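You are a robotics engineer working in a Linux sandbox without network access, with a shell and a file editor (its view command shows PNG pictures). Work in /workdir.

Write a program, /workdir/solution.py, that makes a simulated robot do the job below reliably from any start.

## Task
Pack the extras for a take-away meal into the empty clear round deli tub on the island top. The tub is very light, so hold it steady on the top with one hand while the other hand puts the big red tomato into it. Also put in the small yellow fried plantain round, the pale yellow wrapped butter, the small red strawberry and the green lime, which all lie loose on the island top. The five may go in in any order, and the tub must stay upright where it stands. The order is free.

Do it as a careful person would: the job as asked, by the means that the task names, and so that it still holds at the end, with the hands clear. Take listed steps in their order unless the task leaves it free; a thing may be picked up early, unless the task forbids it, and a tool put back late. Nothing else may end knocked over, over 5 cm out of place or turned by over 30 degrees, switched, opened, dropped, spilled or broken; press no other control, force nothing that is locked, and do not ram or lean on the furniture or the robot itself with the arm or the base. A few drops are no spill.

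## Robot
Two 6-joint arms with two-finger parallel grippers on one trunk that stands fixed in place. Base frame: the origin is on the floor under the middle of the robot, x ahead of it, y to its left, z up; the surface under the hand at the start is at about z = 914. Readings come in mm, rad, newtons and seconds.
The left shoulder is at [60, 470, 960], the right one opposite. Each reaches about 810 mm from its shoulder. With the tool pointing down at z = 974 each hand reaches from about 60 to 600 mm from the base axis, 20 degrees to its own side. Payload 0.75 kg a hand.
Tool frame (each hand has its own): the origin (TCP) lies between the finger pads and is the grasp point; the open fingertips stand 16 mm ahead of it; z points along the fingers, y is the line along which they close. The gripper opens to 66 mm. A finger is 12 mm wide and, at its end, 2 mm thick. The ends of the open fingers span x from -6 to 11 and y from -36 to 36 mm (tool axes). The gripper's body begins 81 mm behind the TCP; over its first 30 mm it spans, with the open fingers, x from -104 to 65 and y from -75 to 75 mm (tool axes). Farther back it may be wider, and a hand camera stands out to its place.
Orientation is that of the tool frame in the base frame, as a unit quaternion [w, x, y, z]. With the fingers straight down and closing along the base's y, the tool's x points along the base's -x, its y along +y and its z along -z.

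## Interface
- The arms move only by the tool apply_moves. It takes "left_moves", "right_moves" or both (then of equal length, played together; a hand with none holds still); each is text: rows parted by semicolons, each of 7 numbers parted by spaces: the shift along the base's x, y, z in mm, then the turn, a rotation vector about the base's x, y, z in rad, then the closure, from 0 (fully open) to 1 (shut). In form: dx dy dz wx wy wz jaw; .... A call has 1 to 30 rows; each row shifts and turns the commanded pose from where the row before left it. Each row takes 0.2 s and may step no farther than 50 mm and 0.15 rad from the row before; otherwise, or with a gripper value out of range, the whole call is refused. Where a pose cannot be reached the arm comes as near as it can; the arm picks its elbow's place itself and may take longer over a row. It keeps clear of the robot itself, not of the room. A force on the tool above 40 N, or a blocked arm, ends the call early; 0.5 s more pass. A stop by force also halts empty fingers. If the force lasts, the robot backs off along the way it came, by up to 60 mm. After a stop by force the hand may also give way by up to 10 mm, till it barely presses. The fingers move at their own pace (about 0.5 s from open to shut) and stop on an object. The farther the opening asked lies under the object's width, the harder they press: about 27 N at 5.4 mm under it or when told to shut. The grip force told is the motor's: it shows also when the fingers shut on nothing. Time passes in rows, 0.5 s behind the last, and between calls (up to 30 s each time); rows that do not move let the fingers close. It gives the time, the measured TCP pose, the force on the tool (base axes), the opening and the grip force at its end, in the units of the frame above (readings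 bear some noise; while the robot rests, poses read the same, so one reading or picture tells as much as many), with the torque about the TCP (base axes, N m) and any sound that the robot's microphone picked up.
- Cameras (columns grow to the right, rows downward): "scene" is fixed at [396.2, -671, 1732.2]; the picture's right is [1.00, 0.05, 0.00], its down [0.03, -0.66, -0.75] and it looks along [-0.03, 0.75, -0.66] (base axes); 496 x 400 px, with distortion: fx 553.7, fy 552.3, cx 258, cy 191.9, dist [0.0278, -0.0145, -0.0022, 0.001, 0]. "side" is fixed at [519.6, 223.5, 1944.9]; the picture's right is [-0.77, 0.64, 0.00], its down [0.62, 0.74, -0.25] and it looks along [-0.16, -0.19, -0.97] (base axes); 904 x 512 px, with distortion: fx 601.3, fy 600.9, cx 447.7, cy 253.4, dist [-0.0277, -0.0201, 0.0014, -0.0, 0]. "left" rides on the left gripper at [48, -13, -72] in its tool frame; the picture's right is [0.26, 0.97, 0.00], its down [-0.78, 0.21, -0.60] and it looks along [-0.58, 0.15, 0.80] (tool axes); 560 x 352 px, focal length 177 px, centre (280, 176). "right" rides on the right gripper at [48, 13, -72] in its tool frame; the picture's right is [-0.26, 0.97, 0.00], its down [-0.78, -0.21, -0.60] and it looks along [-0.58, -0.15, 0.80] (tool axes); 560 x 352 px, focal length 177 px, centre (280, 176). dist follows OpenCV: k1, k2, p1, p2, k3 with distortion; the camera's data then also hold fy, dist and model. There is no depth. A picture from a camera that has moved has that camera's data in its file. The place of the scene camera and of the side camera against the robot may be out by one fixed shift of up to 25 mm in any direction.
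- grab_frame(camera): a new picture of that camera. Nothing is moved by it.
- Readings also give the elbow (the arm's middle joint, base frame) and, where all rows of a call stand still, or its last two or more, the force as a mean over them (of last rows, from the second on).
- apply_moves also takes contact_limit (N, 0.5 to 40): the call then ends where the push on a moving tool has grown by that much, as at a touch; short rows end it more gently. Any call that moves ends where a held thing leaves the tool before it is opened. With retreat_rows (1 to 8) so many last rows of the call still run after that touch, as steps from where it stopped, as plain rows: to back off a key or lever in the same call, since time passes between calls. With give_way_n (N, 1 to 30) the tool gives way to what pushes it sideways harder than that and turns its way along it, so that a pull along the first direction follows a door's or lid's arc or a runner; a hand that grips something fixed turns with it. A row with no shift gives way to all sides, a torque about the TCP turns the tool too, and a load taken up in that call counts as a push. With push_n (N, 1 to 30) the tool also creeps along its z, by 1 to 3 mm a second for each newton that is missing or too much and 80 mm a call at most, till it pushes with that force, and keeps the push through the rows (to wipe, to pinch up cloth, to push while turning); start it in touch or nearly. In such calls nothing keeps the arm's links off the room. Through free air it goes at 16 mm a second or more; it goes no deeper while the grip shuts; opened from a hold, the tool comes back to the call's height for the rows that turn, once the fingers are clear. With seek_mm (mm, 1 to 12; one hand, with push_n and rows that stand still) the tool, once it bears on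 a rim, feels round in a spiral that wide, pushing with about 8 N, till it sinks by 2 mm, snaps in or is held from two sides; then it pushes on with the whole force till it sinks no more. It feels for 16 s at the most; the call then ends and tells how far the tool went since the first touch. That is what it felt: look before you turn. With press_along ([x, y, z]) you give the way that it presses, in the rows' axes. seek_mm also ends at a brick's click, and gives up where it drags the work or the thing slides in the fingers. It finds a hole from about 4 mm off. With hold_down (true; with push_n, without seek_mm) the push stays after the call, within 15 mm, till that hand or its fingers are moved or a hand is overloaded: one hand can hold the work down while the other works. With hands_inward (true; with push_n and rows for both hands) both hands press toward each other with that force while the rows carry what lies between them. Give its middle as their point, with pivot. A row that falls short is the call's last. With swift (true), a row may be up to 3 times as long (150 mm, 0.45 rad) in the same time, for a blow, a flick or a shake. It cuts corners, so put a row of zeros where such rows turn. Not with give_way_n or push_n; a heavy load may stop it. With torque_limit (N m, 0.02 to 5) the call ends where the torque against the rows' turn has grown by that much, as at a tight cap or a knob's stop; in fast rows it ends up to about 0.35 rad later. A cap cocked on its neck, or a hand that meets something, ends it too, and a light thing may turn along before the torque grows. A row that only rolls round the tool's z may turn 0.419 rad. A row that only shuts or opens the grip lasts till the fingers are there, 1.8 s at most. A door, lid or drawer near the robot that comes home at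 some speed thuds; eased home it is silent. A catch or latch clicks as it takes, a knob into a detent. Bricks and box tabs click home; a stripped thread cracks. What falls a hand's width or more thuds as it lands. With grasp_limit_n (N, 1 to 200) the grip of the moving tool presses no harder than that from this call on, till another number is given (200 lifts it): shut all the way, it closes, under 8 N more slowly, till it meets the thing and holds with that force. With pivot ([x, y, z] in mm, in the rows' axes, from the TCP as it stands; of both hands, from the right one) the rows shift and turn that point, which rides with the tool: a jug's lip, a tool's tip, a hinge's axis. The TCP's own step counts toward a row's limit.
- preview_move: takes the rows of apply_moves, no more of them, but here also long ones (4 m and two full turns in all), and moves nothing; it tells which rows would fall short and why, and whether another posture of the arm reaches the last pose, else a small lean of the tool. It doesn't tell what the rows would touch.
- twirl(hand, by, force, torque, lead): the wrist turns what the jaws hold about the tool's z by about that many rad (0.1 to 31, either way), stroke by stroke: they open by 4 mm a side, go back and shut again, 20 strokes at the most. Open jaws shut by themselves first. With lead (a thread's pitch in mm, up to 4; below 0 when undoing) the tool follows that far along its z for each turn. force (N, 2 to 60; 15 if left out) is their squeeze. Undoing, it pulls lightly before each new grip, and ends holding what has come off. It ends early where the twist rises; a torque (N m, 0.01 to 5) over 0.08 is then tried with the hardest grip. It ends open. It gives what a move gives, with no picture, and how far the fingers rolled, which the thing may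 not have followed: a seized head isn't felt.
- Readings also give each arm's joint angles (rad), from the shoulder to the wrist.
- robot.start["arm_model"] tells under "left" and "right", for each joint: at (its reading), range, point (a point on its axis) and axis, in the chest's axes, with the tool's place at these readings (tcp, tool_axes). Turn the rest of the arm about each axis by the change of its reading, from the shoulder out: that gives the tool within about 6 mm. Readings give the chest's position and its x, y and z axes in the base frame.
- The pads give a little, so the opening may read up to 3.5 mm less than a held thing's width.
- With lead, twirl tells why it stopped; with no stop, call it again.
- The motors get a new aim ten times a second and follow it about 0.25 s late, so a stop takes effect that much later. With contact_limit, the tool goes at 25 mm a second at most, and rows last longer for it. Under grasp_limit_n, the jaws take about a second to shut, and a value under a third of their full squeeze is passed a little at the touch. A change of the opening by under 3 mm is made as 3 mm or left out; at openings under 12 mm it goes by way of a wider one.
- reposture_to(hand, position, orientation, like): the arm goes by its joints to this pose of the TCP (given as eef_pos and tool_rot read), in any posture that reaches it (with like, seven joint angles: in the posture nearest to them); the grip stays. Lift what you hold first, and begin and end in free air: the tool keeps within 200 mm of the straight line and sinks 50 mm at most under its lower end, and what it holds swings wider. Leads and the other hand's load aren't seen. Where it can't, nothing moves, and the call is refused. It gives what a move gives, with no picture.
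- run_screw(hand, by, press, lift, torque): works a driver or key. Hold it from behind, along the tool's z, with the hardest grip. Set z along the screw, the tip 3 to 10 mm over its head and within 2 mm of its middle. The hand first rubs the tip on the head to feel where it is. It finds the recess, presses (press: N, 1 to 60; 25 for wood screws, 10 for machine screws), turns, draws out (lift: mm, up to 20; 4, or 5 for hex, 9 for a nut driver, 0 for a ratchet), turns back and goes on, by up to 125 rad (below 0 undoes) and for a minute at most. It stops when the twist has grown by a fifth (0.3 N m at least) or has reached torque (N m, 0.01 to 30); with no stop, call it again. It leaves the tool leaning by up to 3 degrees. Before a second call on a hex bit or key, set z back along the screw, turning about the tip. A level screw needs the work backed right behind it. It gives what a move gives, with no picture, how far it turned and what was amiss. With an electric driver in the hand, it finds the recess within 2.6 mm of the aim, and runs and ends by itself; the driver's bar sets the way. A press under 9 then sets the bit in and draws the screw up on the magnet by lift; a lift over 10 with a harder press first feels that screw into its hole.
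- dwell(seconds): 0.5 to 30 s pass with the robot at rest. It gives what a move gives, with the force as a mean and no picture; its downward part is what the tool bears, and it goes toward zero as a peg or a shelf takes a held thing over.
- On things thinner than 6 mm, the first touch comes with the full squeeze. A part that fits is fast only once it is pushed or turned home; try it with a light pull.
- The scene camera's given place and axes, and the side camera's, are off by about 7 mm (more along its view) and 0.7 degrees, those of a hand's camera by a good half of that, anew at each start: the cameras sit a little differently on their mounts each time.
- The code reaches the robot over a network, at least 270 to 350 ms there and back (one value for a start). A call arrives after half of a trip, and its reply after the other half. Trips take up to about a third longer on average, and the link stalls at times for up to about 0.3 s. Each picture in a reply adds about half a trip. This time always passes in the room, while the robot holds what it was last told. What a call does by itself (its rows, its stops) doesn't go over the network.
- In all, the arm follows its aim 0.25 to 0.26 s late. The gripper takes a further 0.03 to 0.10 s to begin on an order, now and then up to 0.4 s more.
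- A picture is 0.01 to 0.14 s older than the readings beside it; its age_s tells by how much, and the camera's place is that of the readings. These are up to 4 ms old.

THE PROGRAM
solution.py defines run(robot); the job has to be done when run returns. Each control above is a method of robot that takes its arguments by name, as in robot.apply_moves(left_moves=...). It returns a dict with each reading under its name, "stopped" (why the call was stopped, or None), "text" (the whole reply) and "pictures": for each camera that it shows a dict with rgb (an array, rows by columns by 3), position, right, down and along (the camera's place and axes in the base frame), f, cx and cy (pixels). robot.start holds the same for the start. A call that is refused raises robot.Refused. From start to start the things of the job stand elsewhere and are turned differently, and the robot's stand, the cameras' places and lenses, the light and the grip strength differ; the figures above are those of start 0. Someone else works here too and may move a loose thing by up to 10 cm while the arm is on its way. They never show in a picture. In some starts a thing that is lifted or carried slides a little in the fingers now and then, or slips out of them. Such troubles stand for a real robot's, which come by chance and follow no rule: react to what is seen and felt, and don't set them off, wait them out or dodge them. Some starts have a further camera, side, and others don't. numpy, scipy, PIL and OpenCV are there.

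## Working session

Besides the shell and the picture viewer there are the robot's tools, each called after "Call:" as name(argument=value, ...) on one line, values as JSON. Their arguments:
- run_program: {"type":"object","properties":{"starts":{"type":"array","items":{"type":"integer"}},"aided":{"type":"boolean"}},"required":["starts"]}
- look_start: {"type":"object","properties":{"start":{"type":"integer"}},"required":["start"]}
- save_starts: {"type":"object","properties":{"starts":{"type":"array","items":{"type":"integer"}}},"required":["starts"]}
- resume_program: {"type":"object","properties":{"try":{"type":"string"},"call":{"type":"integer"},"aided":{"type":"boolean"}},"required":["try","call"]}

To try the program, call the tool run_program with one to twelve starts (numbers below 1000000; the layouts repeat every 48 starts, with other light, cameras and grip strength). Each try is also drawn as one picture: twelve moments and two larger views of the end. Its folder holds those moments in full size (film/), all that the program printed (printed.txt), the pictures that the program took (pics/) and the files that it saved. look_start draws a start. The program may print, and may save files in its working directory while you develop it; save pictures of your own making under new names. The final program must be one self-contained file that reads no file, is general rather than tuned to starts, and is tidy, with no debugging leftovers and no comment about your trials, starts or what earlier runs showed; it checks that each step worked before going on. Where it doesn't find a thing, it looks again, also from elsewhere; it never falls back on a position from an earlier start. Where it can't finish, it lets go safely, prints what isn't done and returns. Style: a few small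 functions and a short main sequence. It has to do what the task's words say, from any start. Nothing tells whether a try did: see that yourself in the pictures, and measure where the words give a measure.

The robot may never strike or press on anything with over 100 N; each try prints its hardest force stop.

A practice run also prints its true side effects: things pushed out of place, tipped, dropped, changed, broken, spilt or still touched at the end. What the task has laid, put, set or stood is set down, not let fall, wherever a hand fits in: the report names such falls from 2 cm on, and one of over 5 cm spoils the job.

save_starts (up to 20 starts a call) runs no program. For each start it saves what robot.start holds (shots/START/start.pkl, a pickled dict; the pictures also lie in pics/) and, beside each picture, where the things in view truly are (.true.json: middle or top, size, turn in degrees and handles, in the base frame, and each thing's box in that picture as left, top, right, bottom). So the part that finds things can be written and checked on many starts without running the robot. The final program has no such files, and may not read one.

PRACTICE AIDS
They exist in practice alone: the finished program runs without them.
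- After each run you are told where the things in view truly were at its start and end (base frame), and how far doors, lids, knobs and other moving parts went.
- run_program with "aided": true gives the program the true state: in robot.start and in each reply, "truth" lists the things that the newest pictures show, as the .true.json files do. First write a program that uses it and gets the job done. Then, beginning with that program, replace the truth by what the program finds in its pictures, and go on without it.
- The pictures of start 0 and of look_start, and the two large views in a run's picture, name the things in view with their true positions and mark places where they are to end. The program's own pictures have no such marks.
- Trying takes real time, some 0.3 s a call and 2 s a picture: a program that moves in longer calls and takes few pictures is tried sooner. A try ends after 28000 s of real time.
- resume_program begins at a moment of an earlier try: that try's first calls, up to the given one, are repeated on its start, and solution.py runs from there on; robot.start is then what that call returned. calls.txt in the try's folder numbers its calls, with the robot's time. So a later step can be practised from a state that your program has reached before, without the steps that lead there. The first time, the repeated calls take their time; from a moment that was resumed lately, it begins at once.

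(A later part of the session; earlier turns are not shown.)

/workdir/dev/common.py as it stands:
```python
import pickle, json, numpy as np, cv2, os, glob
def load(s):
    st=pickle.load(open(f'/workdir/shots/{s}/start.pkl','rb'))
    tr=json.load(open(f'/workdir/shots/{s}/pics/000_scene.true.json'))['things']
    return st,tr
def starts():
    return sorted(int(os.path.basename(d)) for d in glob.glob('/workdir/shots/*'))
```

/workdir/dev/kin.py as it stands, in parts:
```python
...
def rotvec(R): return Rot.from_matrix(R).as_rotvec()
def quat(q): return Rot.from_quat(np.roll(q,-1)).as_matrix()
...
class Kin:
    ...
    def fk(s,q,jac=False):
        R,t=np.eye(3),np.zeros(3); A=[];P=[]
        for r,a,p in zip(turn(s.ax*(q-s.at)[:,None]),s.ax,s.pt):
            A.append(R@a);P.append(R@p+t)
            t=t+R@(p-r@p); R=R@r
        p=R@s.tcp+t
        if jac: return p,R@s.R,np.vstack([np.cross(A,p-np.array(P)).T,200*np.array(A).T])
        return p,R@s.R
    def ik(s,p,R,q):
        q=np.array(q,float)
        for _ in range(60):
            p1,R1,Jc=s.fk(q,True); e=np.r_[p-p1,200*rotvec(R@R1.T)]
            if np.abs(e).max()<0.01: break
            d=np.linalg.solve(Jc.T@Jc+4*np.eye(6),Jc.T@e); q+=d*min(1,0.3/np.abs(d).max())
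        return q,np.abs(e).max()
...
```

Call:
run_program(starts=[8])

```text
start 8: the program ran to its end; ended at 93 s after 52 calls; force stops 0; side effects: none; picture: runs/006_start8/film.png
truly, at the start (base frame, mm): empty deli tub middle [518.0, 38.0, 953.0], turned 122.0 degrees; tomato middle [425.0, 186.0, 938.0], turned 141.0 degrees; fried plantain round middle [399.0, -55.0, 928.0], turned -70.0 degrees; wrapped butter middle [474.0, -172.0, 945.0], turned 54.0 degrees; hulled strawberry middle [640.0, -236.0, 927.0], turned -99.0 degrees; lime middle [392.0, -313.0, 933.0], turned -39.0 degrees; kitchen timer start button middle [616.0, 631.0, 948.0], slid to -0.0 (shut 0.0, open 3.0); kitchen timer dial middle [630.0, 668.0, 954.0], turned to 0.0 degrees (shut 0.0, open 270.0); lunch box drawer middle [473.0, -115.0, 768.0], slid to 0.0 (shut 0.0, open 298.0)
truly, at the end (base frame, mm): empty deli tub middle [518.0, 38.0, 953.0], turned 122.0 degrees; tomato middle [425.0, 186.0, 938.0], turned 141.0 degrees; fried plantain round middle [399.0, -55.0, 928.0], turned -70.0 degrees; wrapped butter middle [474.0, -172.0, 945.0], turned 54.0 degrees; hulled strawberry middle [640.0, -236.0, 927.0], turned -99.0 degrees; lime middle [392.0, -313.0, 933.0], turned -39.0 degrees; kitchen timer start button middle [616.0, 631.0, 948.0], slid to -0.0 (shut 0.0, open 3.0); kitchen timer dial middle [630.0, 668.0, 954.0], turned to 0.0 degrees (shut 0.0, open 270.0); kitchen timer middle [640.0, 660.0, 929.0], turned -90.0 degrees; kitchen scale tare button middle [644.0, 305.0, 933.0], slid to -0.0 (shut 0.0, open 2.0); kitchen scale middle [730.0, 360.0, 923.0], turned -90.0 degrees; sponge middle [800.0, 600.0, 930.0]; lunch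 box drawer middle [473.0, -115.0, 768.0], slid to 0.0 (shut 0.0, open 298.0); linen top drawer middle [463.0, 465.0, 705.0], slid to -0.0 (shut 0.0, open 298.0); probe thermometer on button middle [715.0, -397.0, 936.0], slid to -0.0 (shut 0.0, open 3.0); prep bowl middle [915.0, 380.0, 940.0], turned -180.0 degrees
truly, parts that move: kitchen timer start button slides from 0 (shut) to 3 (open) mm: -0 at the start, -0 to -0 on the way, -0 at the end; kitchen timer dial turns from 0 (shut) to 270 (open) degrees: 0 at the start, 0 to 0 on the way, 0 at the end; lunch box drawer slides from 0 (shut) to 298 (open) mm: 0 at the start, 0 to 0 on the way, 0 at the end; kitchen scale tare button slides from 0 (shut) to 2 (open) mm: -0 at the start, -0 to -0 on the way, -0 at the end; probe thermometer on button slides from 0 (shut) to 3 (open) mm: -0 at the start, -0 to -0 on the way, -0 at the end; linen top drawer slides from 0 (shut) to 298 (open) mm: -0 at the start, -0 to -0 on the way, -0 at the end
 9.4]), (array([  1.4,   1.3, -21.3]), [24.3, 16.3, 8.0])] []
55.7 None [(array([  2.8,   0.5, -12.2]), [18.0, -3.0, 6.5]), (array([ 2. , -0.8, -2.2]), [10.0, 7.5, 6.2])] []
56.9 None [(array([  1.8,  -1.1, -11.4]), [17.4, -2.6, 6.8]), (array([-3.9, -4.1,  0.9]), [-8.7, -6.5, -4.6])] []
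57.9 None [(array([  2.4,   0.8, -11.7]), [18.5, -0.9, 7.5]), (array([-1. , -3.5,  1. ]), [-7.2, -7.7, -8.2])] []
60.3 None [(array([-1.4,  1. , -7.7]), [-27.5, 5.2, -13.0]), (array([ 0.7,  0.7, -0.6]), [8.7, 8.5, 2.9])] []
dwell [(array([-0.1,  1.2, -7.2]), [-21.4, 3.2, -8.1]), (array([ 0.4,  0.3, -1. ]), [9.3, 7.0, 2.4])]
dwell [(array([ 0.2,  0.8, -7.1]), [-15.2, 2.8, -5.5]), (array([-0.1, -0.1, -1.4]), [7.6, 6.4, 1.5])]
67.2 None [(array([ 0.7,  1.9, -9.7]), [-19.6, 3.2, -10.0]), (array([-2.3, -2.7,  5.5]), [3.0, 1.4, 6.9])] []
68.2 None [(array([-1.2, -0.8, -7.9]), [-3.2, -0.2, 2.0]), (array([-3.9, -1.9, -0.7]), [-3.7, -0.9, -5.7])] []
71.4 None [(array([ 4.4, -2.5, -6. ]), [13.6, -3.6, 4.8]), (array([-2.1, -3.7,  0.8]), [-16.4, -14.4, -10.4])] []
72.7 None [(array([ 3. , -1.1, -6. ]), [14.8, -3.6, 5.3]), (array([  1.2,   2.9, -13.7]), [18.1, 16.8, 6.3])] []
73.7 None [(array([ 1.6, -0.1, -5.6]), [8.6, -2.2, 1.9]), (array([  0.5,   1.6, -13.6]), [20.0, 16.7, 9.3])] []
75.5 None [(array([-3.9, -2.2, -2.3]), [-15.5, 1.2, -8.8]), (array([-5.2, -1.2, -1.5]), [-19.3, -12.7, -8.9])] []
77.3 None [(array([-3.4, -2.6, -3. ]), [-17.5, 0.5, -7.7]), (array([  1.3,   0.4, -17. ]), [19.9, 14.6, 7.1])] []
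78.3 None [(array([-3.1, -0.4, -2.3]), [-16.2, 1.4, -8.1]), (array([ -0. ,   1. , -16.1]), [19.6, 14.9, 8.3])] []
80.4 None [(array([  1.5,  -0.3, -12.7]), [14.1, -4.2, 4.0]), (array([ 1.9,  0.8, -3.8]), [11.2, 9.3, 2.8])] []
dwell [(array([  1.5,  -0.7, -12.4]), [9.6, -2.8, 1.5]), (array([ 0.1,  0. , -4.7]), [11.1, 10.2, 3.1])]
dwell [(array([  1.6,  -0.7, -12.2]), [9.0, -2.5, 0.2]), (array([-0.4, -0.3, -4.7]), [9.5, 7.2, 1.4])]
87.2 None [(array([ -1.9,   0.7, -10.8]), [-9.0, 3.6, -8.9]), (array([-0.8, -1.3, -3.2]), [10.3, 8.5, 5.2])] []
88.2 None [(array([-2. ,  0.5, -8.2]), [-11.5, 5.0, -8.3]), (array([-0.8, -1.3, -3.2]), [11.1, 8.4, 5.0])] []
90.5 None [(array([-2.8, -2.4, -5.3]), [-18.5, -1.1, -11.0]), (array([-1.9,  0.1, -3.4]), [8.1, 10.0, 6.3])] []
91.9 None [(array([-2.9, -0.6, -4.3]), [-19.9, -0.5, -11.1]), (array([-5.7, -3. ,  1.7]), [-9.2, -5.5, -6.7])] []
92.9 None [(array([-2.6, -2.5, -4.5]), [-20.0, -2.2, -11.8]), (array([-3.8, -3.2,  2.4]), [-8.0, -7.3, -8.1])] []
```

```bash
cd /workdir/dev; cat > t2.py <<'E'
from kin import *
import pickle,glob,sys
np.set_printoptions(precision=1,suppress=True,linewidth=200)
log=pickle.load(open(sorted(glob.glob('/workdir/runs/*/log.pkl'))[-1],'rb'))
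st=log[0][1]
for h in ('left','right'):
    K=Kin(st,h); qp=K.at
    for c,r in log[1:]:
        q=np.array(r[h+'_joint angles'])[J]
        qc,e=K.ik(*c[h],q)
        print(r['time_s'],'dq',(qc-qp)*1000,'lag',(qc-q)*1000,'fk',K.fk(q)[0]-r[h+'_eef_pos'],'err',r[h+'_eef_pos']-c[h][0],'F',np.linalg.norm(r[h+'_contact_force']).round(),'q3 %.2f'%q[2],r['stopped']); qp=qc
    break
E
python3 t2.py
```

```text
2.9 dq [ -15.2   43.1  312.2   -1.1 -743.9 -109.5] lag [-1.9 11.4  3.  -2.  -5.4 -1.4] fk [ 0.2 -0.1  0.4] err [-2.1 -1.   4.4] F 7.0 q3 1.82 None
4.7 dq [ 0.  0. -0. -0.  0.  0.] lag [-1.9  9.4 -1.  -2.  -3.4 -1.4] fk [-0.1 -0.2 -0.8] err [-1.9 -0.9  3.5] F 7.0 q3 1.83 None
8.4 dq [-0.  -0.   0.1  0.  -0.  -0. ] lag [ 0.1  9.4 -1.9 -2.  -1.4 -1.4] fk [0.2 0.3 0.4] err [-2.  -0.7  2.1] F 6.0 q3 1.83 None
9.6 dq [ 23.7 -36.3  48.7  -9.5 -12.3  25.5] lag [  5.8 -18.    4.8  -6.5  -5.7   9.1] fk [-0.1  0.   0. ] err [ 2.   0.8 -4.7] F 15.0 q3 1.87 None
10.6 dq [-12.1  -1.    6.1   4.8  -5.2 -13. ] lag [ -1.3 -17.    2.   -1.7  -3.9   1.1] fk [-0.4 -0.1 -0.6] err [ 2.  -0.6 -4.8] F 15.0 q3 1.88 None
13.2 dq [  44.5  577.1 -543.1    5.1 -250.2  458.7] lag [  0.2  12.1 -37.2   5.5  12.9   3.8] fk [-0.3  0.2 -0.1] err [-5.3  1.  -7.1] F 18.0 q3 1.37 None
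14.5 dq [-30.4 -41.8  20.4  20.8  21.7 -37. ] lag [ -7.2 -31.7  -7.8  12.3  14.7 -13.2] fk [-0.   0.   0.4] err [  4.3  -1.9 -19.1] F 21.0 q3 1.36 None
15.5 dq [-10.9  12.2 -31.5   7.1  19.5 -12.6] lag [ -6.1 -19.5 -27.3  11.4  14.2 -10.8] fk [-0.2  0.3 -0.8] err [ -0.   -1.6 -19.4] F 11.0 q3 1.35 None
17.3 dq [ 148.4 -275.   316.1  -28.    30.7  -45.9] lag [  2.3 -25.5  -4.1   2.4  13.9  -9.7] fk [ 0.2 -0.2 -0.4] err [  4.5   0.9 -11.3] F 16.0 q3 1.65 None
18.7 dq [-37.7  40.6 -66.5  21.9  26.3 -43.7] lag [ -3.4  11.1 -26.6   5.3  14.3  -4.4] fk [ 0.2  0.3 -0.4] err [-3.8 -0.5 -3.7] F 17.0 q3 1.60 None
19.6 dq [  3.3   8.4 -24.4  -2.1  15.9   4.2] lag [  0.9  11.5 -27.1   3.2  12.2  -0.2] fk [-0.3  0.4 -0.6] err [-3.6  1.  -3.7] F 17.0 q3 1.58 None
22.6 dq [  50.6  128.8 -142.9  -20.3   85.  -440.6] lag [  4.5   9.3 -22.9  -3.1  12.2  -0.9] fk [0.  0.4 0.1] err [-2.6  1.7 -3.4] F 19.0 q3 1.43 None
24.4 dq [-0.  0. -0.  0.  0. -0.] lag [  4.5   5.3 -17.9  -3.1   7.2   1.1] fk [ 0.   0.5 -0.3] err [-2.2  1.5 -3.4] F 17.0 q3 1.43 None
28.2 dq [-0.  0. -0.  0.  0. -0.] lag [  2.5   4.3 -13.9  -3.1   7.2   1.1] fk [ 0.4 -0.6  0.4] err [-1.9  1.5 -3. ] F 13.0 q3 1.42 None
29.4 dq [17.7 -9.   4.7 -8.5  4.4 19.4] lag [ 6.1 -4.7 -9.2 -6.6  7.6  8.5] fk [-0.  -0.1 -0.2] err [ 0.6  1.8 -5. ] F 1.0 q3 1.42 None
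30.3 dq [ 9.6 -8.6  7.4 -4.6  1.3 10.6] lag [  3.8 -13.3  -5.9  -4.2   8.9   6.1] fk [-0.  -0.3 -0.5] err [ 2.3  1.  -7.4] F 14.0 q3 1.43 None
32.7 dq [-117.2 -376.2  510.1   13.1   54.9  -38. ] lag [  0.6 -14.5   0.2  -3.1   9.8   0.1] fk [0.1 0.6 0.2] err [ 3.  -1.2 -4.4] F 14.0 q3 1.93 None
33.9 dq [-37.6  20.5 -42.7  10.5  22.4 -39.9] lag [ -1.    8.  -18.5   0.4   9.3   0.2] fk [ 0.  -0.4  0.3] err [-3.   0.3 -3.6] F 13.0 q3 1.91 None
34.9 dq [  6.3   0.2  11.1  -1.7 -11.3   6.6] lag [ 4.4  8.2 -7.5 -1.4  0.   4.8] fk [-0.3  0.2 -0.1] err [-2.   1.1  0.3] F 2.0 q3 1.91 None
37.0 dq [  25.7  286.6 -446.3   -8.4   89.   382.9] lag [  5.1   9.7 -18.8  -2.8   3.    9.7] fk [-0.1 -0.5  0.1] err [-3.6  2.4 -2.5] F 17.0 q3 1.47 None
38.3 dq [  7.9   8.1  45.8  -2.7 -53.9   8.3] lag [ 3.9 10.8 -3.  -2.5  2.1  5. ] fk [ 0.3 -0.   0.3] err [-1.5  1.4  3.5] F 9.0 q3 1.50 None
39.3 dq [-0.4 -2.4  9.7  0.1 -7.3 -0.4] lag [ 2.6  6.4 -0.2 -2.4  1.8  4.6] fk [ 0.2 -0.5 -0.6] err [-0.6  1.2  3.4] F 8.0 q3 1.51 None
41.0 dq [-165.    50.7 -133.9    2.7  383.7   52.7] lag [ -3.4  10.1 -15.1   3.2   8.5   2.3] fk [ 0.1  0.4 -0.2] err [-2.2 -1.3 -0.4] F 19.0 q3 1.39 None
42.8 dq [ 0.  0. -0. -0.  0.  0.] lag [ -3.4  10.1 -12.1   3.2   6.5   2.3] fk [-0.1  0.   0.3] err [-1.9 -0.9  0. ] F 16.0 q3 1.39 None
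46.6 dq [-0.  -0.   0.1  0.  -0.  -0. ] lag [ -3.4   9.1 -10.    3.2   6.5   2.3] fk [ 0.1 -0.3  0.2] err [-1.6 -0.5  0.4] F 12.0 q3 1.38 None
47.7 dq [  1.1  36.8 -76.   -0.   39.1   1.1] lag [ -1.4  10.9 -18.    3.2  10.6   3.3] fk [-0.   0.1  0.2] err [-2.2 -0.2 -1.2] F 20.0 q3 1.32 None
48.7 dq [ -6.8 -13.6  33.5   0.2 -19.9  -6.8] lag [-2.2 -2.7  3.5  3.4 -0.2 -2.5] fk [-0.3  0.2  0.2] err [ 1.2 -0.3 -0.2] F 12.0 q3 1.33 None
50.9 dq [ 185.   492.4 -653.5   -0.4   96.6 -211.4] lag [  3.8  12.7 -38.    0.1  17.3  -3.9] fk [ 0.2  0.3 -0.2] err [-2.3  1.9 -4.5] F 32.0 q3 0.72 None
52.1 dq [ 12.3 -71.5 138.7  -1.2 -67.2  12.1] lag [  4.1 -28.7 -17.4  -3.2  11.1   6.2] fk [ 0.  -0.4  0.2] err [  2.    1.7 -20.4] F 33.0 q3 0.83 None
53.1 dq [ -2.7 -19.2  26.2   0.3  -7.   -2.6] lag [  1.4 -31.9 -12.2  -2.9   8.1   3.6] fk [ 0.1 -0.1  0.1] err [  2.2  -0.  -20.3] F 33.0 q3 0.85 None
55.7 dq [  38.2 -511.   678.7    0.7 -503.  -249.2] lag [  4.5 -24.9  -2.5  -7.2   1.1   4.4] fk [ 0.  -0.1  0.1] err [  2.8   0.5 -12.2] F 19.0 q3 1.52 None
56.9 dq [-14.3 -21.9  41.2   6.6 -19.3 -15.7] lag [ -0.8 -20.8  -8.3  -2.5   3.9   1.7] fk [-0.4  0.1 -0.7] err [  1.8  -1.1 -11.4] F 19.0 q3 1.57 None
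57.9 dq [ 6.9 -2.7  8.7 -3.2 -6.1  7.6] lag [  4.2 -21.5  -8.6  -5.7   6.8   8.3] fk [-0.2 -0.2 -0.6] err [  2.4   0.8 -11.7] F 20.0 q3 1.58 None
60.3 dq [   3.3  593.7 -828.9   -3.3   77.6  171.1] lag [  4.5  10.2 -41.5  -9.   23.4  13.4] fk [ 0.1  0.3 -0.2] err [-1.4  1.  -7.7] F 31.0 q3 0.78 None
62.1 dq [-0.  0. -0.  0.  0. -0.] lag [  2.5   3.2 -28.5  -5.   18.4   4.4] fk [ 0.1 -0.5 -0.3] err [-0.1  1.2 -7.2] F 23.0 q3 0.77 None
65.8 dq [-0.  0. -0.  0.  0. -0.] lag [  2.5   3.2 -27.5  -5.   18.4   4.4] fk [-0.1 -0.2 -0. ] err [ 0.2  0.8 -7.1] F 16.0 q3 0.77 None
67.2 dq [ 21.8  -5.2   2.9 -13.    2.4  22.6] lag [  5.3  -2.  -22.6  -4.   13.8   4.9] fk [-0.1  0.5  0.8] err [ 0.7  1.9 -9.7] F 22.0 q3 0.77 None
68.2 dq [-4.5  7.2 -7.2  2.7 -0.1 -4.6] lag [ -1.2   3.2 -29.8  -1.3  13.7   0.3] fk [-0.  -0.1 -0.6] err [-1.2 -0.8 -7.9] F 4.0 q3 0.77 None
71.4 dq [ 199.2 -790.6 1013.7   10.1  119.6 -266.9] lag [  1.  -19.4  -0.2  -7.2  14.3  -3.5] fk [-0.1 -0.2 -0.2] err [ 4.4 -2.5 -6. ] F 15.0 q3 1.75 None
72.7 dq [ 10.7 -26.1  24.7  -2.7   1.4  11. ] lag [  4.7 -14.6  -5.4  -5.9  12.7   7.5] fk [ 0.1  0.5 -0.2] err [ 3.  -1.1 -6. ] F 16.0 q3 1.78 None
73.7 dq [ 1.5  4.2 -2.4 -0.4 -1.8  1.6] lag [  6.3 -10.3  -7.8  -6.3  10.9   9.1] fk [ 0.4  0.4 -0.1] err [ 1.6 -0.1 -5.6] F 9.0 q3 1.78 None
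75.5 dq [-276.   321.4 -283.3    3.1  168.   -94.6] lag [ -0.7  13.1 -26.1 -10.2  12.9   0.5] fk [-0.2  0.2 -0.4] err [-3.9 -2.2 -2.3] F 18.0 q3 1.52 None
77.3 dq [-16.3  34.7 -62.    0.7  27.4 -16.3] lag [ -2.   12.7 -25.1  -9.5  14.3  -0.8] fk [-0.1  0.1  0.5] err [-3.4 -2.6 -3. ] F 19.0 q3 1.45 None
78.3 dq [ 3.8 -0.8  0.7 -0.2  0.2  3.8] lag [  1.7   9.9 -20.4  -9.7  10.5   2.9] fk [ 0.1 -0.6  0.1] err [-3.1 -0.4 -2.3] F 18.0 q3 1.45 None
80.4 dq [ 237.6  -45.4   67.2   -0.  -495.3  618.1] lag [  0.3 -22.5  -4.2  -1.7  -0.8   2.1] fk [-0.1 -0.3  0. ] err [  1.5  -0.3 -12.7] F 15.0 q3 1.50 None
82.2 dq [-0. -0. -0. -0.  0. -0.] lag [ -0.7 -22.5  -4.2   0.3   0.2   0.1] fk [ 0.1 -0.1 -0.2] err [  1.5  -0.7 -12.4] F 10.0 q3 1.50 None
86.0 dq [-0. -0.  0.  0. -0. -0.] lag [ -0.7 -21.5  -6.2   0.3   2.2   0.1] fk [-0.2 -0.1 -0.5] err [  1.6  -0.7 -12.2] F 9.0 q3 1.50 None
87.2 dq [  5.2  15.4 -21.9  -3.    6.5   6. ] lag [  0.5  -6.1 -22.1  -0.7   8.7   1.1] fk [ 0.2 -0.  -0.1] err [ -1.9   0.7 -10.8] F 13.0 q3 1.50 None
88.2 dq [  0.1   5.5 -10.   -0.1   4.5   0.1] lag [ -1.4  -0.6 -24.1   0.3  13.2   1.2] fk [-0.  -0.5 -0.4] err [-2.   0.5 -8.2] F 15.0 q3 1.49 None
90.5 dq [-413.   138.2 -310.3    3.1  645.6  170. ] lag [ -5.4  17.6 -44.4   3.4  30.8   3.1] fk [ 0.1  0.5 -0.4] err [-2.8 -2.4 -5.3] F 22.0 q3 1.20 None
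91.9 dq [ 11.7  65.3 -70.2  -0.5   4.9  11.6] lag [ -2.8  14.9 -37.6   4.9  22.7   0.7] fk [-0.   0.1 -0.2] err [-2.9 -0.6 -4.3] F 23.0 q3 1.12 None
92.9 dq [ -4.3   4.6 -14.9   0.2  10.3  -4.3] lag [ -7.1  15.5 -40.5   5.   24.9  -3.6] fk [-0.1  0.1 -0.6] err [-2.6 -2.5 -4.5] F 23.0 q3 1.11 None
```

```bash
cd /workdir/dev; ls . ../runs; cat > t3.py <<'E'
from kin import *
import pickle,glob,sys
np.set_printoptions(precision=2,suppress=True,linewidth=200)
log=pickle.load(open('/workdir/runs/006_start8/log.pkl','rb'))
st=log[0][1]
for h in ('left','right'):
    K=Kin(st,h); qp=K.at; D=[]
    for c,r in log[1:]:
        q=np.array(r[h+'_joint angles'])[J]
        qc,e=K.ik(*c[h],q)
        D.append([q-qp,qc-q,K.fk(q,True)[2][2],q]); qp=q
    D=np.array(D)
    for j in range(6):
        m=np.abs(D[:,0,j])>0.012
        s=np.sign(D[m,0,j]); Jz=D[m,2,j]/500; y=D[m,1,j]*1000
        A=np.c_[Jz,s,s*np.abs(Jz),np.ones(len(s))]
        x=np.linalg.lstsq(A,y,rcond=None)[0]
        x2=np.linalg.lstsq(A[:,:3],y,rcond=None)[0]
        x3=np.linalg.lstsq(A[:,:2],y,rcond=None)[0]
        print(h,j,m.sum(),x,'rms',np.std(A@x-y).round(1),'|',x2,np.std(A[:,:3]@x2-y).round(1),'|',x3,np.std(A[:,:2]@x3-y).round(1),'Jz',Jz.min().round(2),Jz.max().round(2))
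E
python3 t3.py
```

```text
.:
a.py
b.py
c.py
common.py
kin.py
m.py
t1.py
t2.py
v.py
vis.py

../runs:
004_start0
005_start0
006_start8
left 0 22 [0.   3.16 0.   0.44] rms 2.1 | [0.   3.24 0.  ] 2.1 | [0.   3.24] 2.1 Jz 0.0 0.0
left 1 21 [19.58  2.18 17.43 11.84] rms 2.2 | [ 6.54  4.1  15.05] 2.9 | [ 6.15 17.45] 3.6 Jz -1.24 -0.67
left 2 30 [-17.14   1.75  15.41 -28.47] rms 7.7 | [22.56 15.48 -3.66] 8.2 | [22.56 12.89] 8.2 Jz -0.82 -0.61
left 3 6 [-1815.25    -2.46  3403.54    -0.01] rms 5.7 | [-1817.67    -2.45  3402.9 ] 5.7 | [650.52   0.97] 6.0 Jz -0.0 0.01
left 4 25 [14.32  4.31  6.29 10.94] rms 6.0 | [-50.03  12.58 -42.39] 7.0 | [-45.82   7.6 ] 7.4 Jz -0.22 -0.02
left 5 25 [202164.21      3.73  40991.31     -0.18] rms 2.8 | [198168.63      3.7   44457.63] 2.8 | [195605.12      4.34] 2.9 Jz -0.0 0.0
right 0 19 [0.   2.4  0.   6.72] rms 3.4 | [0.   2.76 0.  ] 3.4 | [0.   2.76] 3.4 Jz 0.0 0.0
right 1 23 [40.12 19.06 -4.96 31.2 ] rms 15.8 | [10.19  1.19  9.75] 16.3 | [ 9.05 10.48] 16.3 Jz -1.18 -0.64
right 2 30 [ 96.01 -81.47 116.23  67.84] rms 28.7 | [ -2.49 -84.15 122.44] 29.6 | [ 0.33 -0.64] 30.8 Jz -0.81 -0.58
right 3 1 [-0.02  4.94  0.02 -4.94] rms 0.0 | [-0.04  9.87  0.04] 0.0 | [-0.04  9.87] 0.0 Jz 0.0 0.0
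right 4 29 [  5.57   5.76  -8.63 -11.11] rms 16.1 | [84.23  2.22  8.9 ] 16.9 | [86.35  3.05] 16.9 Jz -0.21 0.01
right 5 19 [-182439.2        6.97 -271661.75       6.91] rms 6.2 | [-774479.76       5.53 -374239.58] 7.1 | [-594423.2       3.3] 7.3 Jz -0.0 0.0
```

```bash
cd /workdir/dev; sed -i "s/for h in ('left','right')/for h in ('right',)/" t2.py; python3 t2.py | cut -c1-190 | head -30; grep -i short ../runs/006_start8/printed.txt | cut -c1-500
```

```text
2.9 dq [ -266.    433.9  -282.6    -4.2  -599.4 -1331. ] lag [  5.6   6.9 -12.7 -14.4 -19.7   1.9] fk [-0.1  0.4  0. ] err [-4.3 -3.9 -2.3] F 27.0 q3 0.66 None
4.7 dq [-0. -0.  0.  0. -0.  0.] lag [  7.6   4.9  -8.7 -16.4 -16.7   5.9] fk [-0.2  0.1  0.1] err [-2.8 -3.6 -1.8] F 24.0 q3 0.66 None
8.4 dq [-0. -0.  0. -0. -0.  0.] lag [  8.6   3.9  -6.7 -16.4 -16.7   5.9] fk [-0.1 -0.3 -0.1] err [-2.3 -3.5 -1.5] F 18.0 q3 0.65 None
9.6 dq [  9.   23.  -73.6  -3.8  50.7   8.5] lag [ 10.6  12.9 -25.3 -20.2  -0.   12.3] fk [-0.1  0.2  0.4] err [-1.6 -4.1 -2.1] F 30.0 q3 0.60 None
10.6 dq [  2.5  17.1 -31.7  -1.1  14.7   2.3] lag [ 10.1   8.9 -18.1 -21.3  -5.3  11.6] fk [-0.3 -0.1  0.3] err [-1.5 -3.3 -2. ] F 31.0 q3 0.56 None
13.2 dq [ 121.4 -702.2 1062.1    5.2 -355.   313.4] lag [ 14.5 -18.3   0.  -24.1 -12.3  28.1] fk [-0.5 -0.1 -0.2] err [ 1.7 -1.3 -8.6] F 15.0 q3 1.60 None
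14.5 dq [ -8.2  22.1 -16.3   3.8  -5.7  -9. ] lag [ 13.3   5.8 -11.3 -22.4 -17.1  23.1] fk [ 0.3 -0.8  0.2] err [-3.6 -4.3 -3.3] F 11.0 q3 1.60 None
15.5 dq [-4.   9.5 -1.7  1.9 -7.8 -4.5] lag [ 11.3  11.3 -11.  -22.5 -13.9  19.6] fk [0.6 0.  0.2] err [-4.5 -4.4 -0.6] F 12.0 q3 1.60 None
17.3 dq [-34.2 -76.1 112.9  -5.4 364.8 327.5] lag [12.1 -8.8 -1.  -9.9  3.9 17.1] fk [ 0.5 -0.1  0.3] err [ 1.9 -0.7 -3.5] F 14.0 q3 1.70 None
18.7 dq [ 40.2 -47.9  31.5  -1.2  16.4  40.2] lag [ 13.2  -3.7  -2.5 -11.1   0.3  12.3] fk [ 0.2 -0.3  0.6] err [ 1.1 -1.3 -2.6] F 14.0 q3 1.73 None
19.6 dq [  2.9 -11.1   4.3  -0.1   6.8   2.9] lag [ 14.1  -4.8  -2.3 -11.2   0.1  13.2] fk [-0.1 -0.5 -0. ] err [ 1.6 -1.2 -2.2] F 14.0 q3 1.74 None
22.6 dq [  15.1  467.7 -420.2    1.6 -575.6  148.3] lag [  5.2  12.9 -20.5 -13.6  -7.4   9.5] fk [ 0.2 -0.1 -0.4] err [-4.3 -4.5 -1.5] F 16.0 q3 1.33 None
24.4 dq [ 0.  0. -0. -0.  0. -0.] lag [  5.2  12.9 -18.5 -11.6  -7.4   9.5] fk [ 0.4 -0.5  0. ] err [-4.  -4.1 -1.1] F 15.0 q3 1.33 None
28.2 dq [-0.  0. -0.  0.  0. -0.] lag [  3.2  10.9 -15.5 -11.6  -7.4   9.5] fk [-0.   0.2 -0.4] err [-3.8 -3.5 -0.6] F 12.0 q3 1.33 None
29.4 dq [-11.2  29.2 -26.8   7.3  -2.3 -13.8] lag [  0.9  14.  -23.2  -8.3  -6.8   4.7] fk [ 0.   0.1 -0.4] err [-5.5 -3.9 -1.9] F 17.0 q3 1.31 None
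30.3 dq [-4.   6.  -0.7  2.7 -5.3 -5. ] lag [ -0.1  11.  -20.   -6.6  -8.    3.7] fk [ 0.  -0.  -0.5] err [-5.2 -3.1 -2.2] F 17.0 q3 1.31 None
32.7 dq [-119.8 -156.9  -36.5  -10.7  742.9 -777.7] lag [  6.1 -31.8   9.6 -19.3 -14.1  -3. ] fk [ 0.1 -0.4  0.2] err [  1.2   2.9 -10.6] F 6.0 q3 1.24 None
33.9 dq [ -8.9  18.9  15.8   0.1 -34.7  -8.9] lag [  6.2 -12.9  13.3 -16.3 -22.8   0.1] fk [ 0.4 -0.2  0.5] err [-1.5  0.2 -1.9] F 15.0 q3 1.25 None
34.9 dq [-3.5 -1.7 10.6  0.  -8.8 -3.4] lag [  5.8 -14.6  11.9 -16.2 -21.6   0.7] fk [-0.  -0.1  0.1] err [-1.   0.3 -2.7] F 14.0 q3 1.26 None
37.0 dq [  63.4  304.9 -497.2   -0.2 -129.6  -11.3] lag [  7.1   9.2 -16.3 -16.4 -11.2   1.4] fk [-0.  -0.5  0.2] err [-3.5 -3.1 -1.6] F 25.0 q3 0.80 None
38.3 dq [-10.4 -12.9 -11.4   3.4  24.3  -9.9] lag [  2.8  -5.6  -1.8 -13.   -9.9   1.4] fk [-0.  -0.4  0.3] err [-1.7  0.4 -4.6] F 24.0 q3 0.77 None
39.3 dq [  1.5 -11.4  31.3  -0.5 -19.9   1.3] lag [  4.2 -17.1  10.6 -13.5 -16.8   4.8] fk [-0.1  0.2  0.6] err [ 0.   0.2 -7.2] F 20.0 q3 0.79 None
41.0 dq [  -0.5  168.4 -318.9   -2.7  320.2  281.3] lag [  3.7  -2.6   4.6 -12.2 -12.6   3.1] fk [-0.   0.1  0.2] err [-1.6 -0.9 -0.5] F 26.0 q3 0.48 None
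42.8 dq [-0.  0. -0.  0.  0. -0.] lag [  3.7  -3.6   4.6 -12.2 -12.6   3.1] fk [-0.   0.2 -0.1] err [-1.5 -0.9 -0.8] F 4.0 q3 0.48 None
46.6 dq [0. 0. 0. 0. 0. 0.] lag [  3.7  -3.6   4.6 -12.2 -12.6   3.1] fk [-0.1  0.3  0.1] err [-1.4 -1.  -1. ] F 5.0 q3 0.48 None
47.7 dq [   4.6   69.5 -125.8   -0.8   56.4    4.2] lag [  7.3 -20.2  36.8 -12.9 -30.3   2.4] fk [ 0.3 -0.5 -0.9] err [-0.5 -1.5 -0.1] F 18.0 q3 0.32 None
48.7 dq [ -0.1 -30.5  67.2   0.  -36.7  -0. ] lag [  5.2 -53.7  36.  -12.9 -28.    2.3] fk [0.1 0.2 0.1] err [  2.7   1.4 -19.1] F 28.0 q3 0.39 None
50.9 dq [ -55.3   53.   -39.5    1.3 -167.   658.1] lag [  1.9 -62.7 127.5 -13.6 -71.    2.4] fk [-0.  -0.1 -0.1] err [-3.  -0.1 -0.8] F 4.0 q3 0.26 None
52.1 dq [ -14.8   66.9 -117.6    4.6   52.1  -13.2] lag [  0.1  -0.8 -63.1  -5.   28.1  -6.9] fk [ 0.5 -0.8  0.3] err [  0.4   2.5 -19.8] F 22.0 q3 0.33 None
53.1 dq [  1.8 -52.  112.6  -0.6 -60.6   1.3] lag [  1.9 -17.8 -36.5  -5.6  14.5  -3.5] fk [ 0.2 -0.3 -0.5] err [  1.4   1.3 -21.3] F 30.0 q3 0.41 None
```

```bash
cd /workdir/dev; cat > t4.py <<'E'
from common import *
from kin import *
ims=[]
for h in ('left','right'):
    for s in range(12):
        st,_=load(s); p=st['pictures'][h]
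        ims.append(cv2.resize(p['rgb'][100:200,180:380,::-1],None,fx=2.4,fy=2.4,interpolation=cv2.INTER_CUBIC))
    Rs=[];ps=[]
    for s in range(60):
        st,_=load(s); p=st['pictures'][h]; R=quat(st[h+'_tool_rot'])
        ps.append(R.T@(p['position']-np.array(st[h+'_eef_pos']))); Rs.append(rotvec(R.T@Rot.from_matrix(np.c_[p['right'],p['down'],p['along']]).as_matrix()))
    print(h,np.mean(ps,0),np.std(ps,0),np.mean(Rs,0),np.std(Rs,0),{load(s)[0]['pictures'][h]['f'] for s in range(60)})
print({(load(s)[0]['pictures']['scene']['f']) for s in range(60)})
cv2.imwrite('/tmp/m.png',np.vstack([np.hstack(ims[i:i+4]) for i in range(0,len(ims),4)]))
E
python3 t4.py
cat > t5.py <<'E'
from common import *
import colorsys
names=['tomato','fried plantain round','wrapped butter','hulled strawberry','lime']
S={n:[] for n in names+['top']}
for s in starts():
    st,_=load(s)
    for cam in ('scene','side','left','right'):
        tr=json.load(open(f'/workdir/shots/{s}/pics/000_{cam}.true.json'))['things']
        rgb=st['pictures'][cam]['rgb'].astype(np.float32)
        g=rgb.mean(2); w=np.median(rgb[g>np.percentile(g,70)],0)
        lab=cv2.cvtColor(np.clip(cv2.GaussianBlur(rgb,(0,0),0.8)/w*0.8,0,1),cv2.COLOR_RGB2LAB)
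        for t in tr:
            if t['name'] in names and 'box' in t and cam in('scene','side'):
                b=t['box']; cx,cy=(b[0]+b[2])//2,(b[1]+b[3])//2; r=max(1,min(b[2]-b[0],b[3]-b[1])//5)
                S[t['name']].append(lab[cy-r:cy+r+1,cx-r:cx+r+1].reshape(-1,3))
            if t['name']=='empty deli tub' and 'box' in t and cam in('scene','side'):
                b=t['box']; S['top'].append(lab[b[1]:b[3],b[0]:b[2]].reshape(-1,3))
np.set_printoptions(precision=1,suppress=True,linewidth=200)
for n,v in S.items():
    v=np.vstack(v); pc=[0.1,1,5,50,95,99,99.9]
    print(n);print('  L',np.percentile(v[:,0],pc));print('  C',np.percentile(np.hypot(v[:,1],v[:,2]),pc));print('  h',np.percentile(np.degrees(np.arctan2(v[:,2],v[:,1])),pc)); print('  b-a',np.percentile(v[:,2]-v[:,1],pc))
E
python3 t5.py
```

```text
left [ 48.36803356 -12.79733809 -72.48445933] [0.66745058 0.54160433 0.19991036] [-0.5437302  -0.41871696  1.2643403 ] [0.00142213 0.00123869 0.00119246] {176.6}
right [ 48.28070023  12.71602934 -72.29861276] [0.55097599 0.56121126 0.46131324] [-0.44823762 -0.58293353  1.75922976] [0.00157933 0.0015939  0.00127066] {176.6}
{512.9, 391.6, 397.7, 525.5, 526.3, 403.7, 404.1, 532.6, 408.1, 411.2, 414.1, 415.9, 420.1, 422.3, 423.0, 424.5, 553.7, 424.2, 426.3, 428.1, 429.2, 430.8, 431.8, 429.1, 435.6, 440.8, 441.1, 444.2, 444.0, 452.5, 455.3, 455.4, 457.3, 456.8, 460.7, 462.0, 468.9, 469.3, 471.3, 474.0, 475.2, 479.4, 491.1, 491.5, 492.5, 498.0, 504.0, 509.6}
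tomato
  L [42.6 46.5 50.5 61.5 68.  69.9 71.7]
  C [23.6 26.7 30.3 41.8 65.2 69.5 73.1]
  h [32.  33.6 35.2 39.8 46.6 48.5 49.7]
  b-a [-10.4  -9.5  -8.3  -5.3   2.6   5.8   8. ]
fried plantain round
  L [51.4 55.4 61.7 76.8 80.1 81.  82.1]
  C [ 9.8 11.1 13.3 19.6 46.7 53.7 56.4]
  h [ 74.2  76.   78.   81.4  84.1  91.2 103.6]
  b-a [ 7.9  9.1 10.9 16.5 38.3 43.  45.3]
wrapped butter
  L [61.  67.5 72.6 79.2 84.5 85.9 87.2]
  C [ 3.9  4.9  6.3 13.1 22.5 28.5 33.6]
  h [ 91.5  92.9  94.5  98.7 106.4 110.9 115.9]
  b-a [ 4.9  6.   7.7 15.  24.7 30.5 35.4]
hulled strawberry
  L [42.6 45.3 47.6 52.3 60.8 64.2 67.8]
  C [28.3 36.5 44.6 58.6 66.3 69.3 72.2]
  h [28.7 32.1 34.  38.9 41.4 42.5 44.1]
  b-a [-13.7 -13.1 -12.2  -8.8  -5.8  -4.1  -1.6]
lime
  L [41.  49.  54.7 64.6 70.3 72.1 74. ]
  C [26.7 32.8 35.8 48.8 60.4 62.5 64.7]
  h [114.1 115.1 116.  119.8 123.5 124.5 125.3]
  b-a [36.6 45.5 49.5 66.6 81.1 83.9 86.8]
top
  L [55.1 64.3 68.3 75.6 83.1 91.9 95.1]
  C [ 0.   0.2  0.3  1.5  3.5  4.8 10.2]
  h [-163.3 -161.  -103.8   79.4  109.8  144.8  174. ]
  b-a [-4.7 -3.5 -1.1  1.1  2.8  3.6  5.7]
```

View /tmp/m.png

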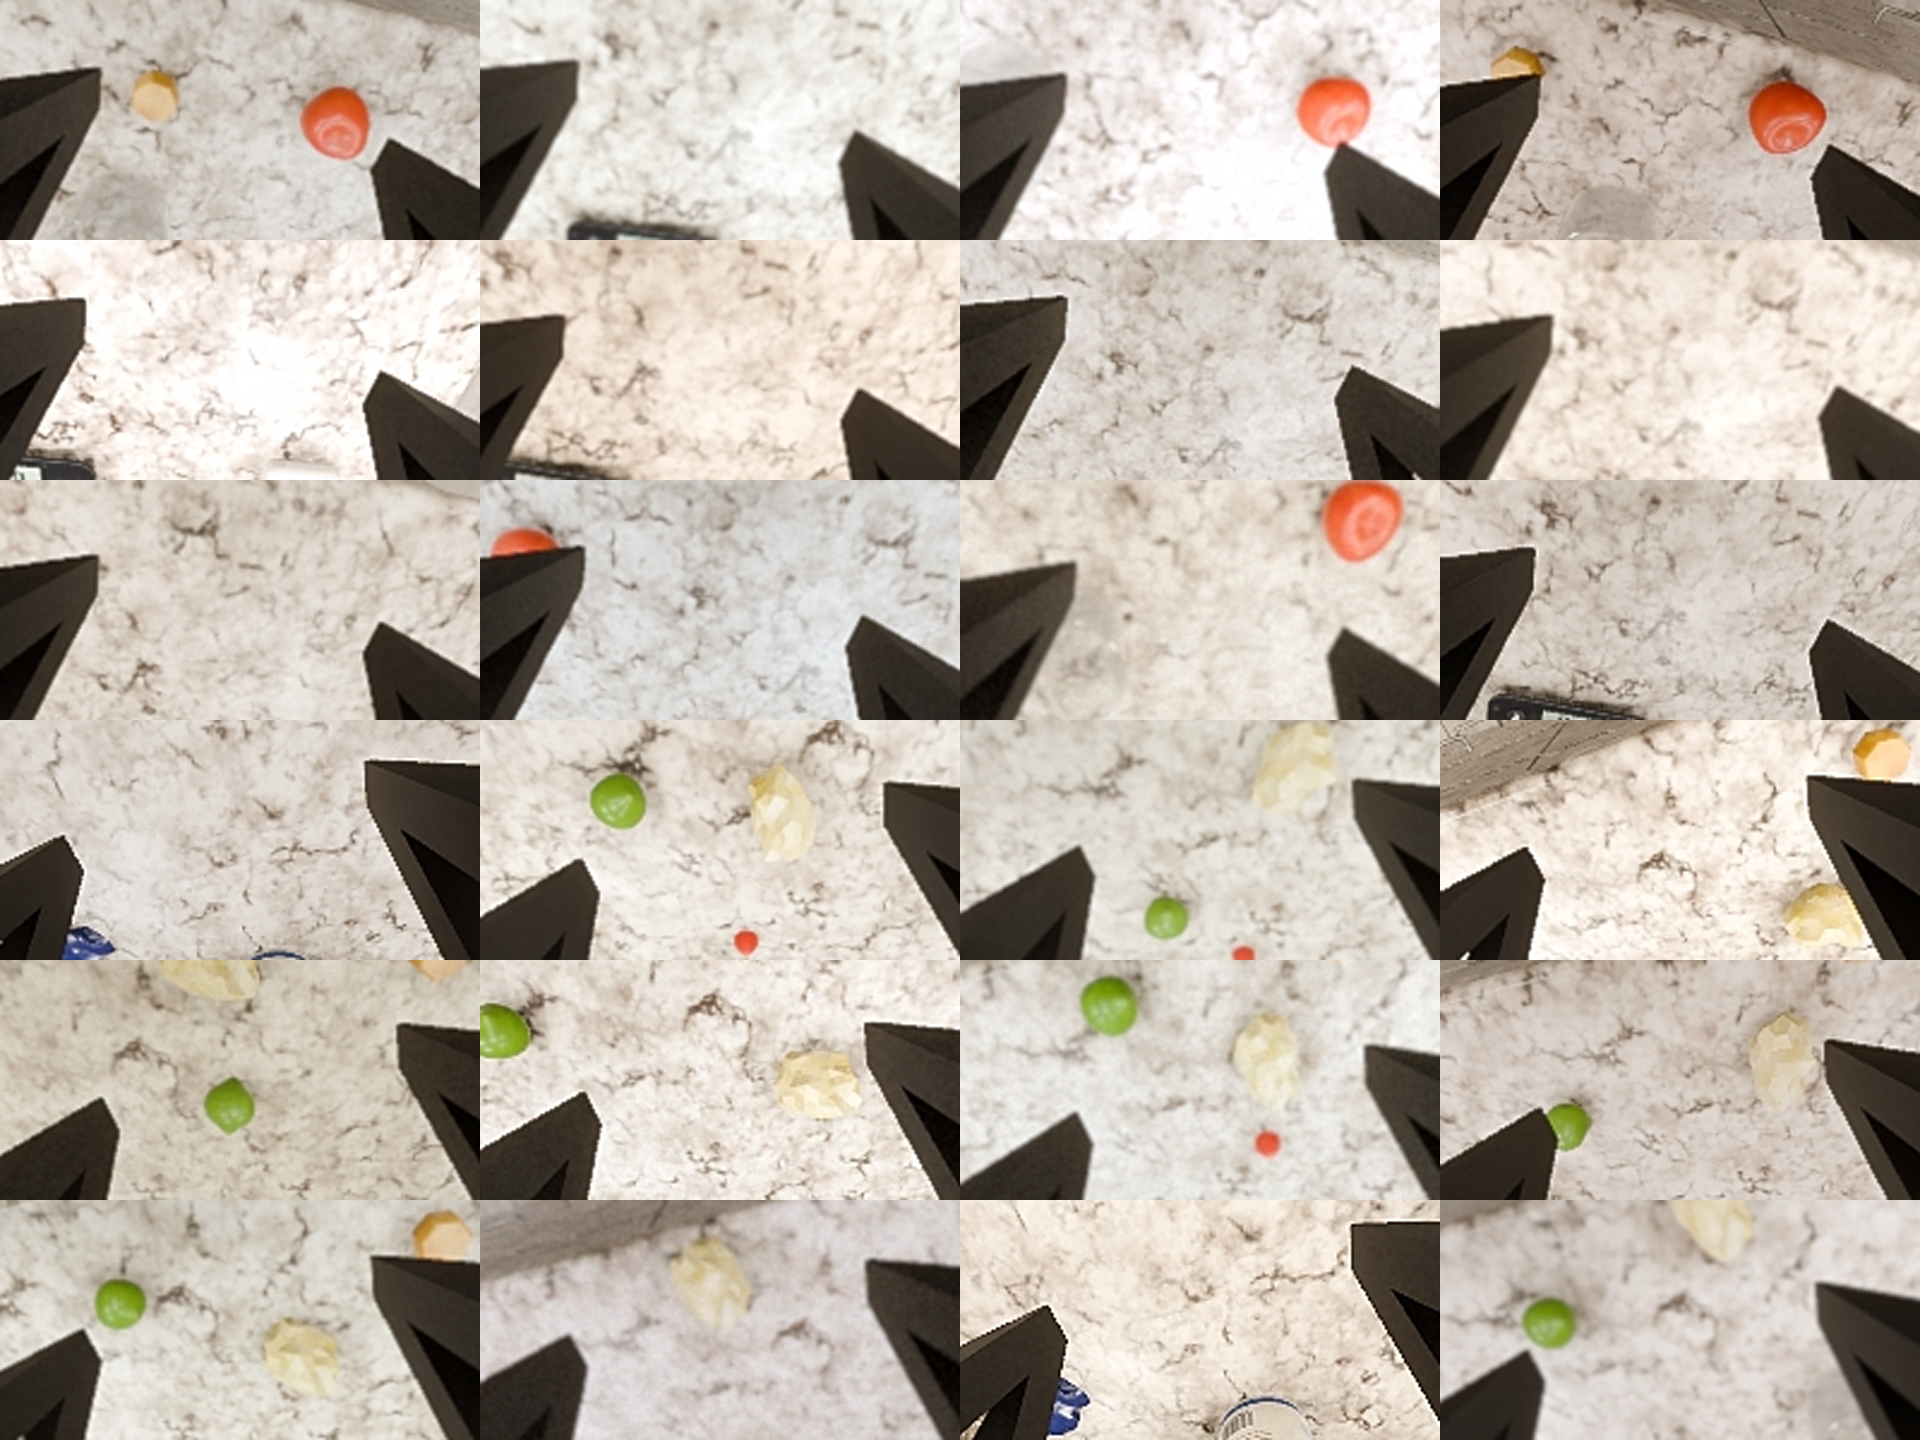

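```bash
cd /workdir/dev; cat > t6.py <<'E'
from common import *
from kin import *
def corner(grey,uv,way):
    u,v=np.round(uv).astype(int); r=18
    g=cv2.resize(grey[v-r:v+r,u-r:u+r],None,fx=4,fy=4,interpolation=cv2.INTER_CUBIC)
    lo,hi=np.percentile(g,3),np.percentile(g,70)
    n,lab,stats,_=cv2.connectedComponentsWithStats((g<(lo+hi)/2).astype(np.uint8))
    ij=np.argwhere(lab==1+stats[1:,4].argmax())[:,::-1]
    s=ij@way; p=ij[s>s.max()-1.5].mean(0)
    return (p+0.5)/4-0.5+[u-r,v-r]
for h,C in (('left',[((218,129),(1,-1)),((340,158),(-.3,-1))]),('right',[((341,129),(-1,-1)),((219,158),(.3,-1))])):
    P=[];Q=[]
    for s in range(60):
        st,_=load(s); p=st['pictures'][h]; g=p['rgb'].max(2).astype(np.float32)
        if h=='right': C=[((341,129),(-1,-1)),((219,158),(.3,-1))]
        uv=np.array([corner(g,c,np.array(w)) for c,w in C]); P.append(uv.ravel())
        R=quat(st[h+'_tool_rot']); cp=R.T@(p['position']-np.array(st[h+'_eef_pos'])); Rc=R.T@np.c_[p['right'],p['down'],p['along']]
        d=np.c_[(uv+0.5-[280,176])/p['f'],np.ones(2)]@Rc.T
        Q.append((cp+d*((16-cp[2])/d[:,2:]))[:,:2].ravel())
    print(h,np.median(P,0),np.std(P,0)); print(np.median(Q,0),np.mean(Q,0),np.std(Q,0)); Q=np.array(Q); print('sep',np.median(Q[:,1]-Q[:,3]),np.std(Q[:,1]-Q[:,3]), 'dx',np.std(Q[:,0]-Q[:,2]))
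E
python3 t6.py
```

```text
left [220.55357143 126.63571429 339.37896825 156.01388889] [5.61663481 5.15820828 3.79389258 4.73875864]
[  7.34398647 -33.0594282    7.37386515  34.13179686] [  7.71921527 -33.58237818   7.48317386  33.60433335] [2.80622165 2.98520354 2.87736343 2.842434  ]
sep -66.79974231657596 3.1141812743692876 dx 0.4082423541222175
right [339.71071429 124.425      218.86607143 154.11631944] [5.37428762 5.05395207 4.87403273 4.04287562]
[  8.74376489  33.69595768   8.55026967 -33.51424631] [  8.4261999   33.3586586    8.19330227 -33.41482268] [2.75110975 2.84436223 2.73704376 2.83677101]
sep 66.96070639532813 3.2433856565626393 dx 0.3454684328959764
```

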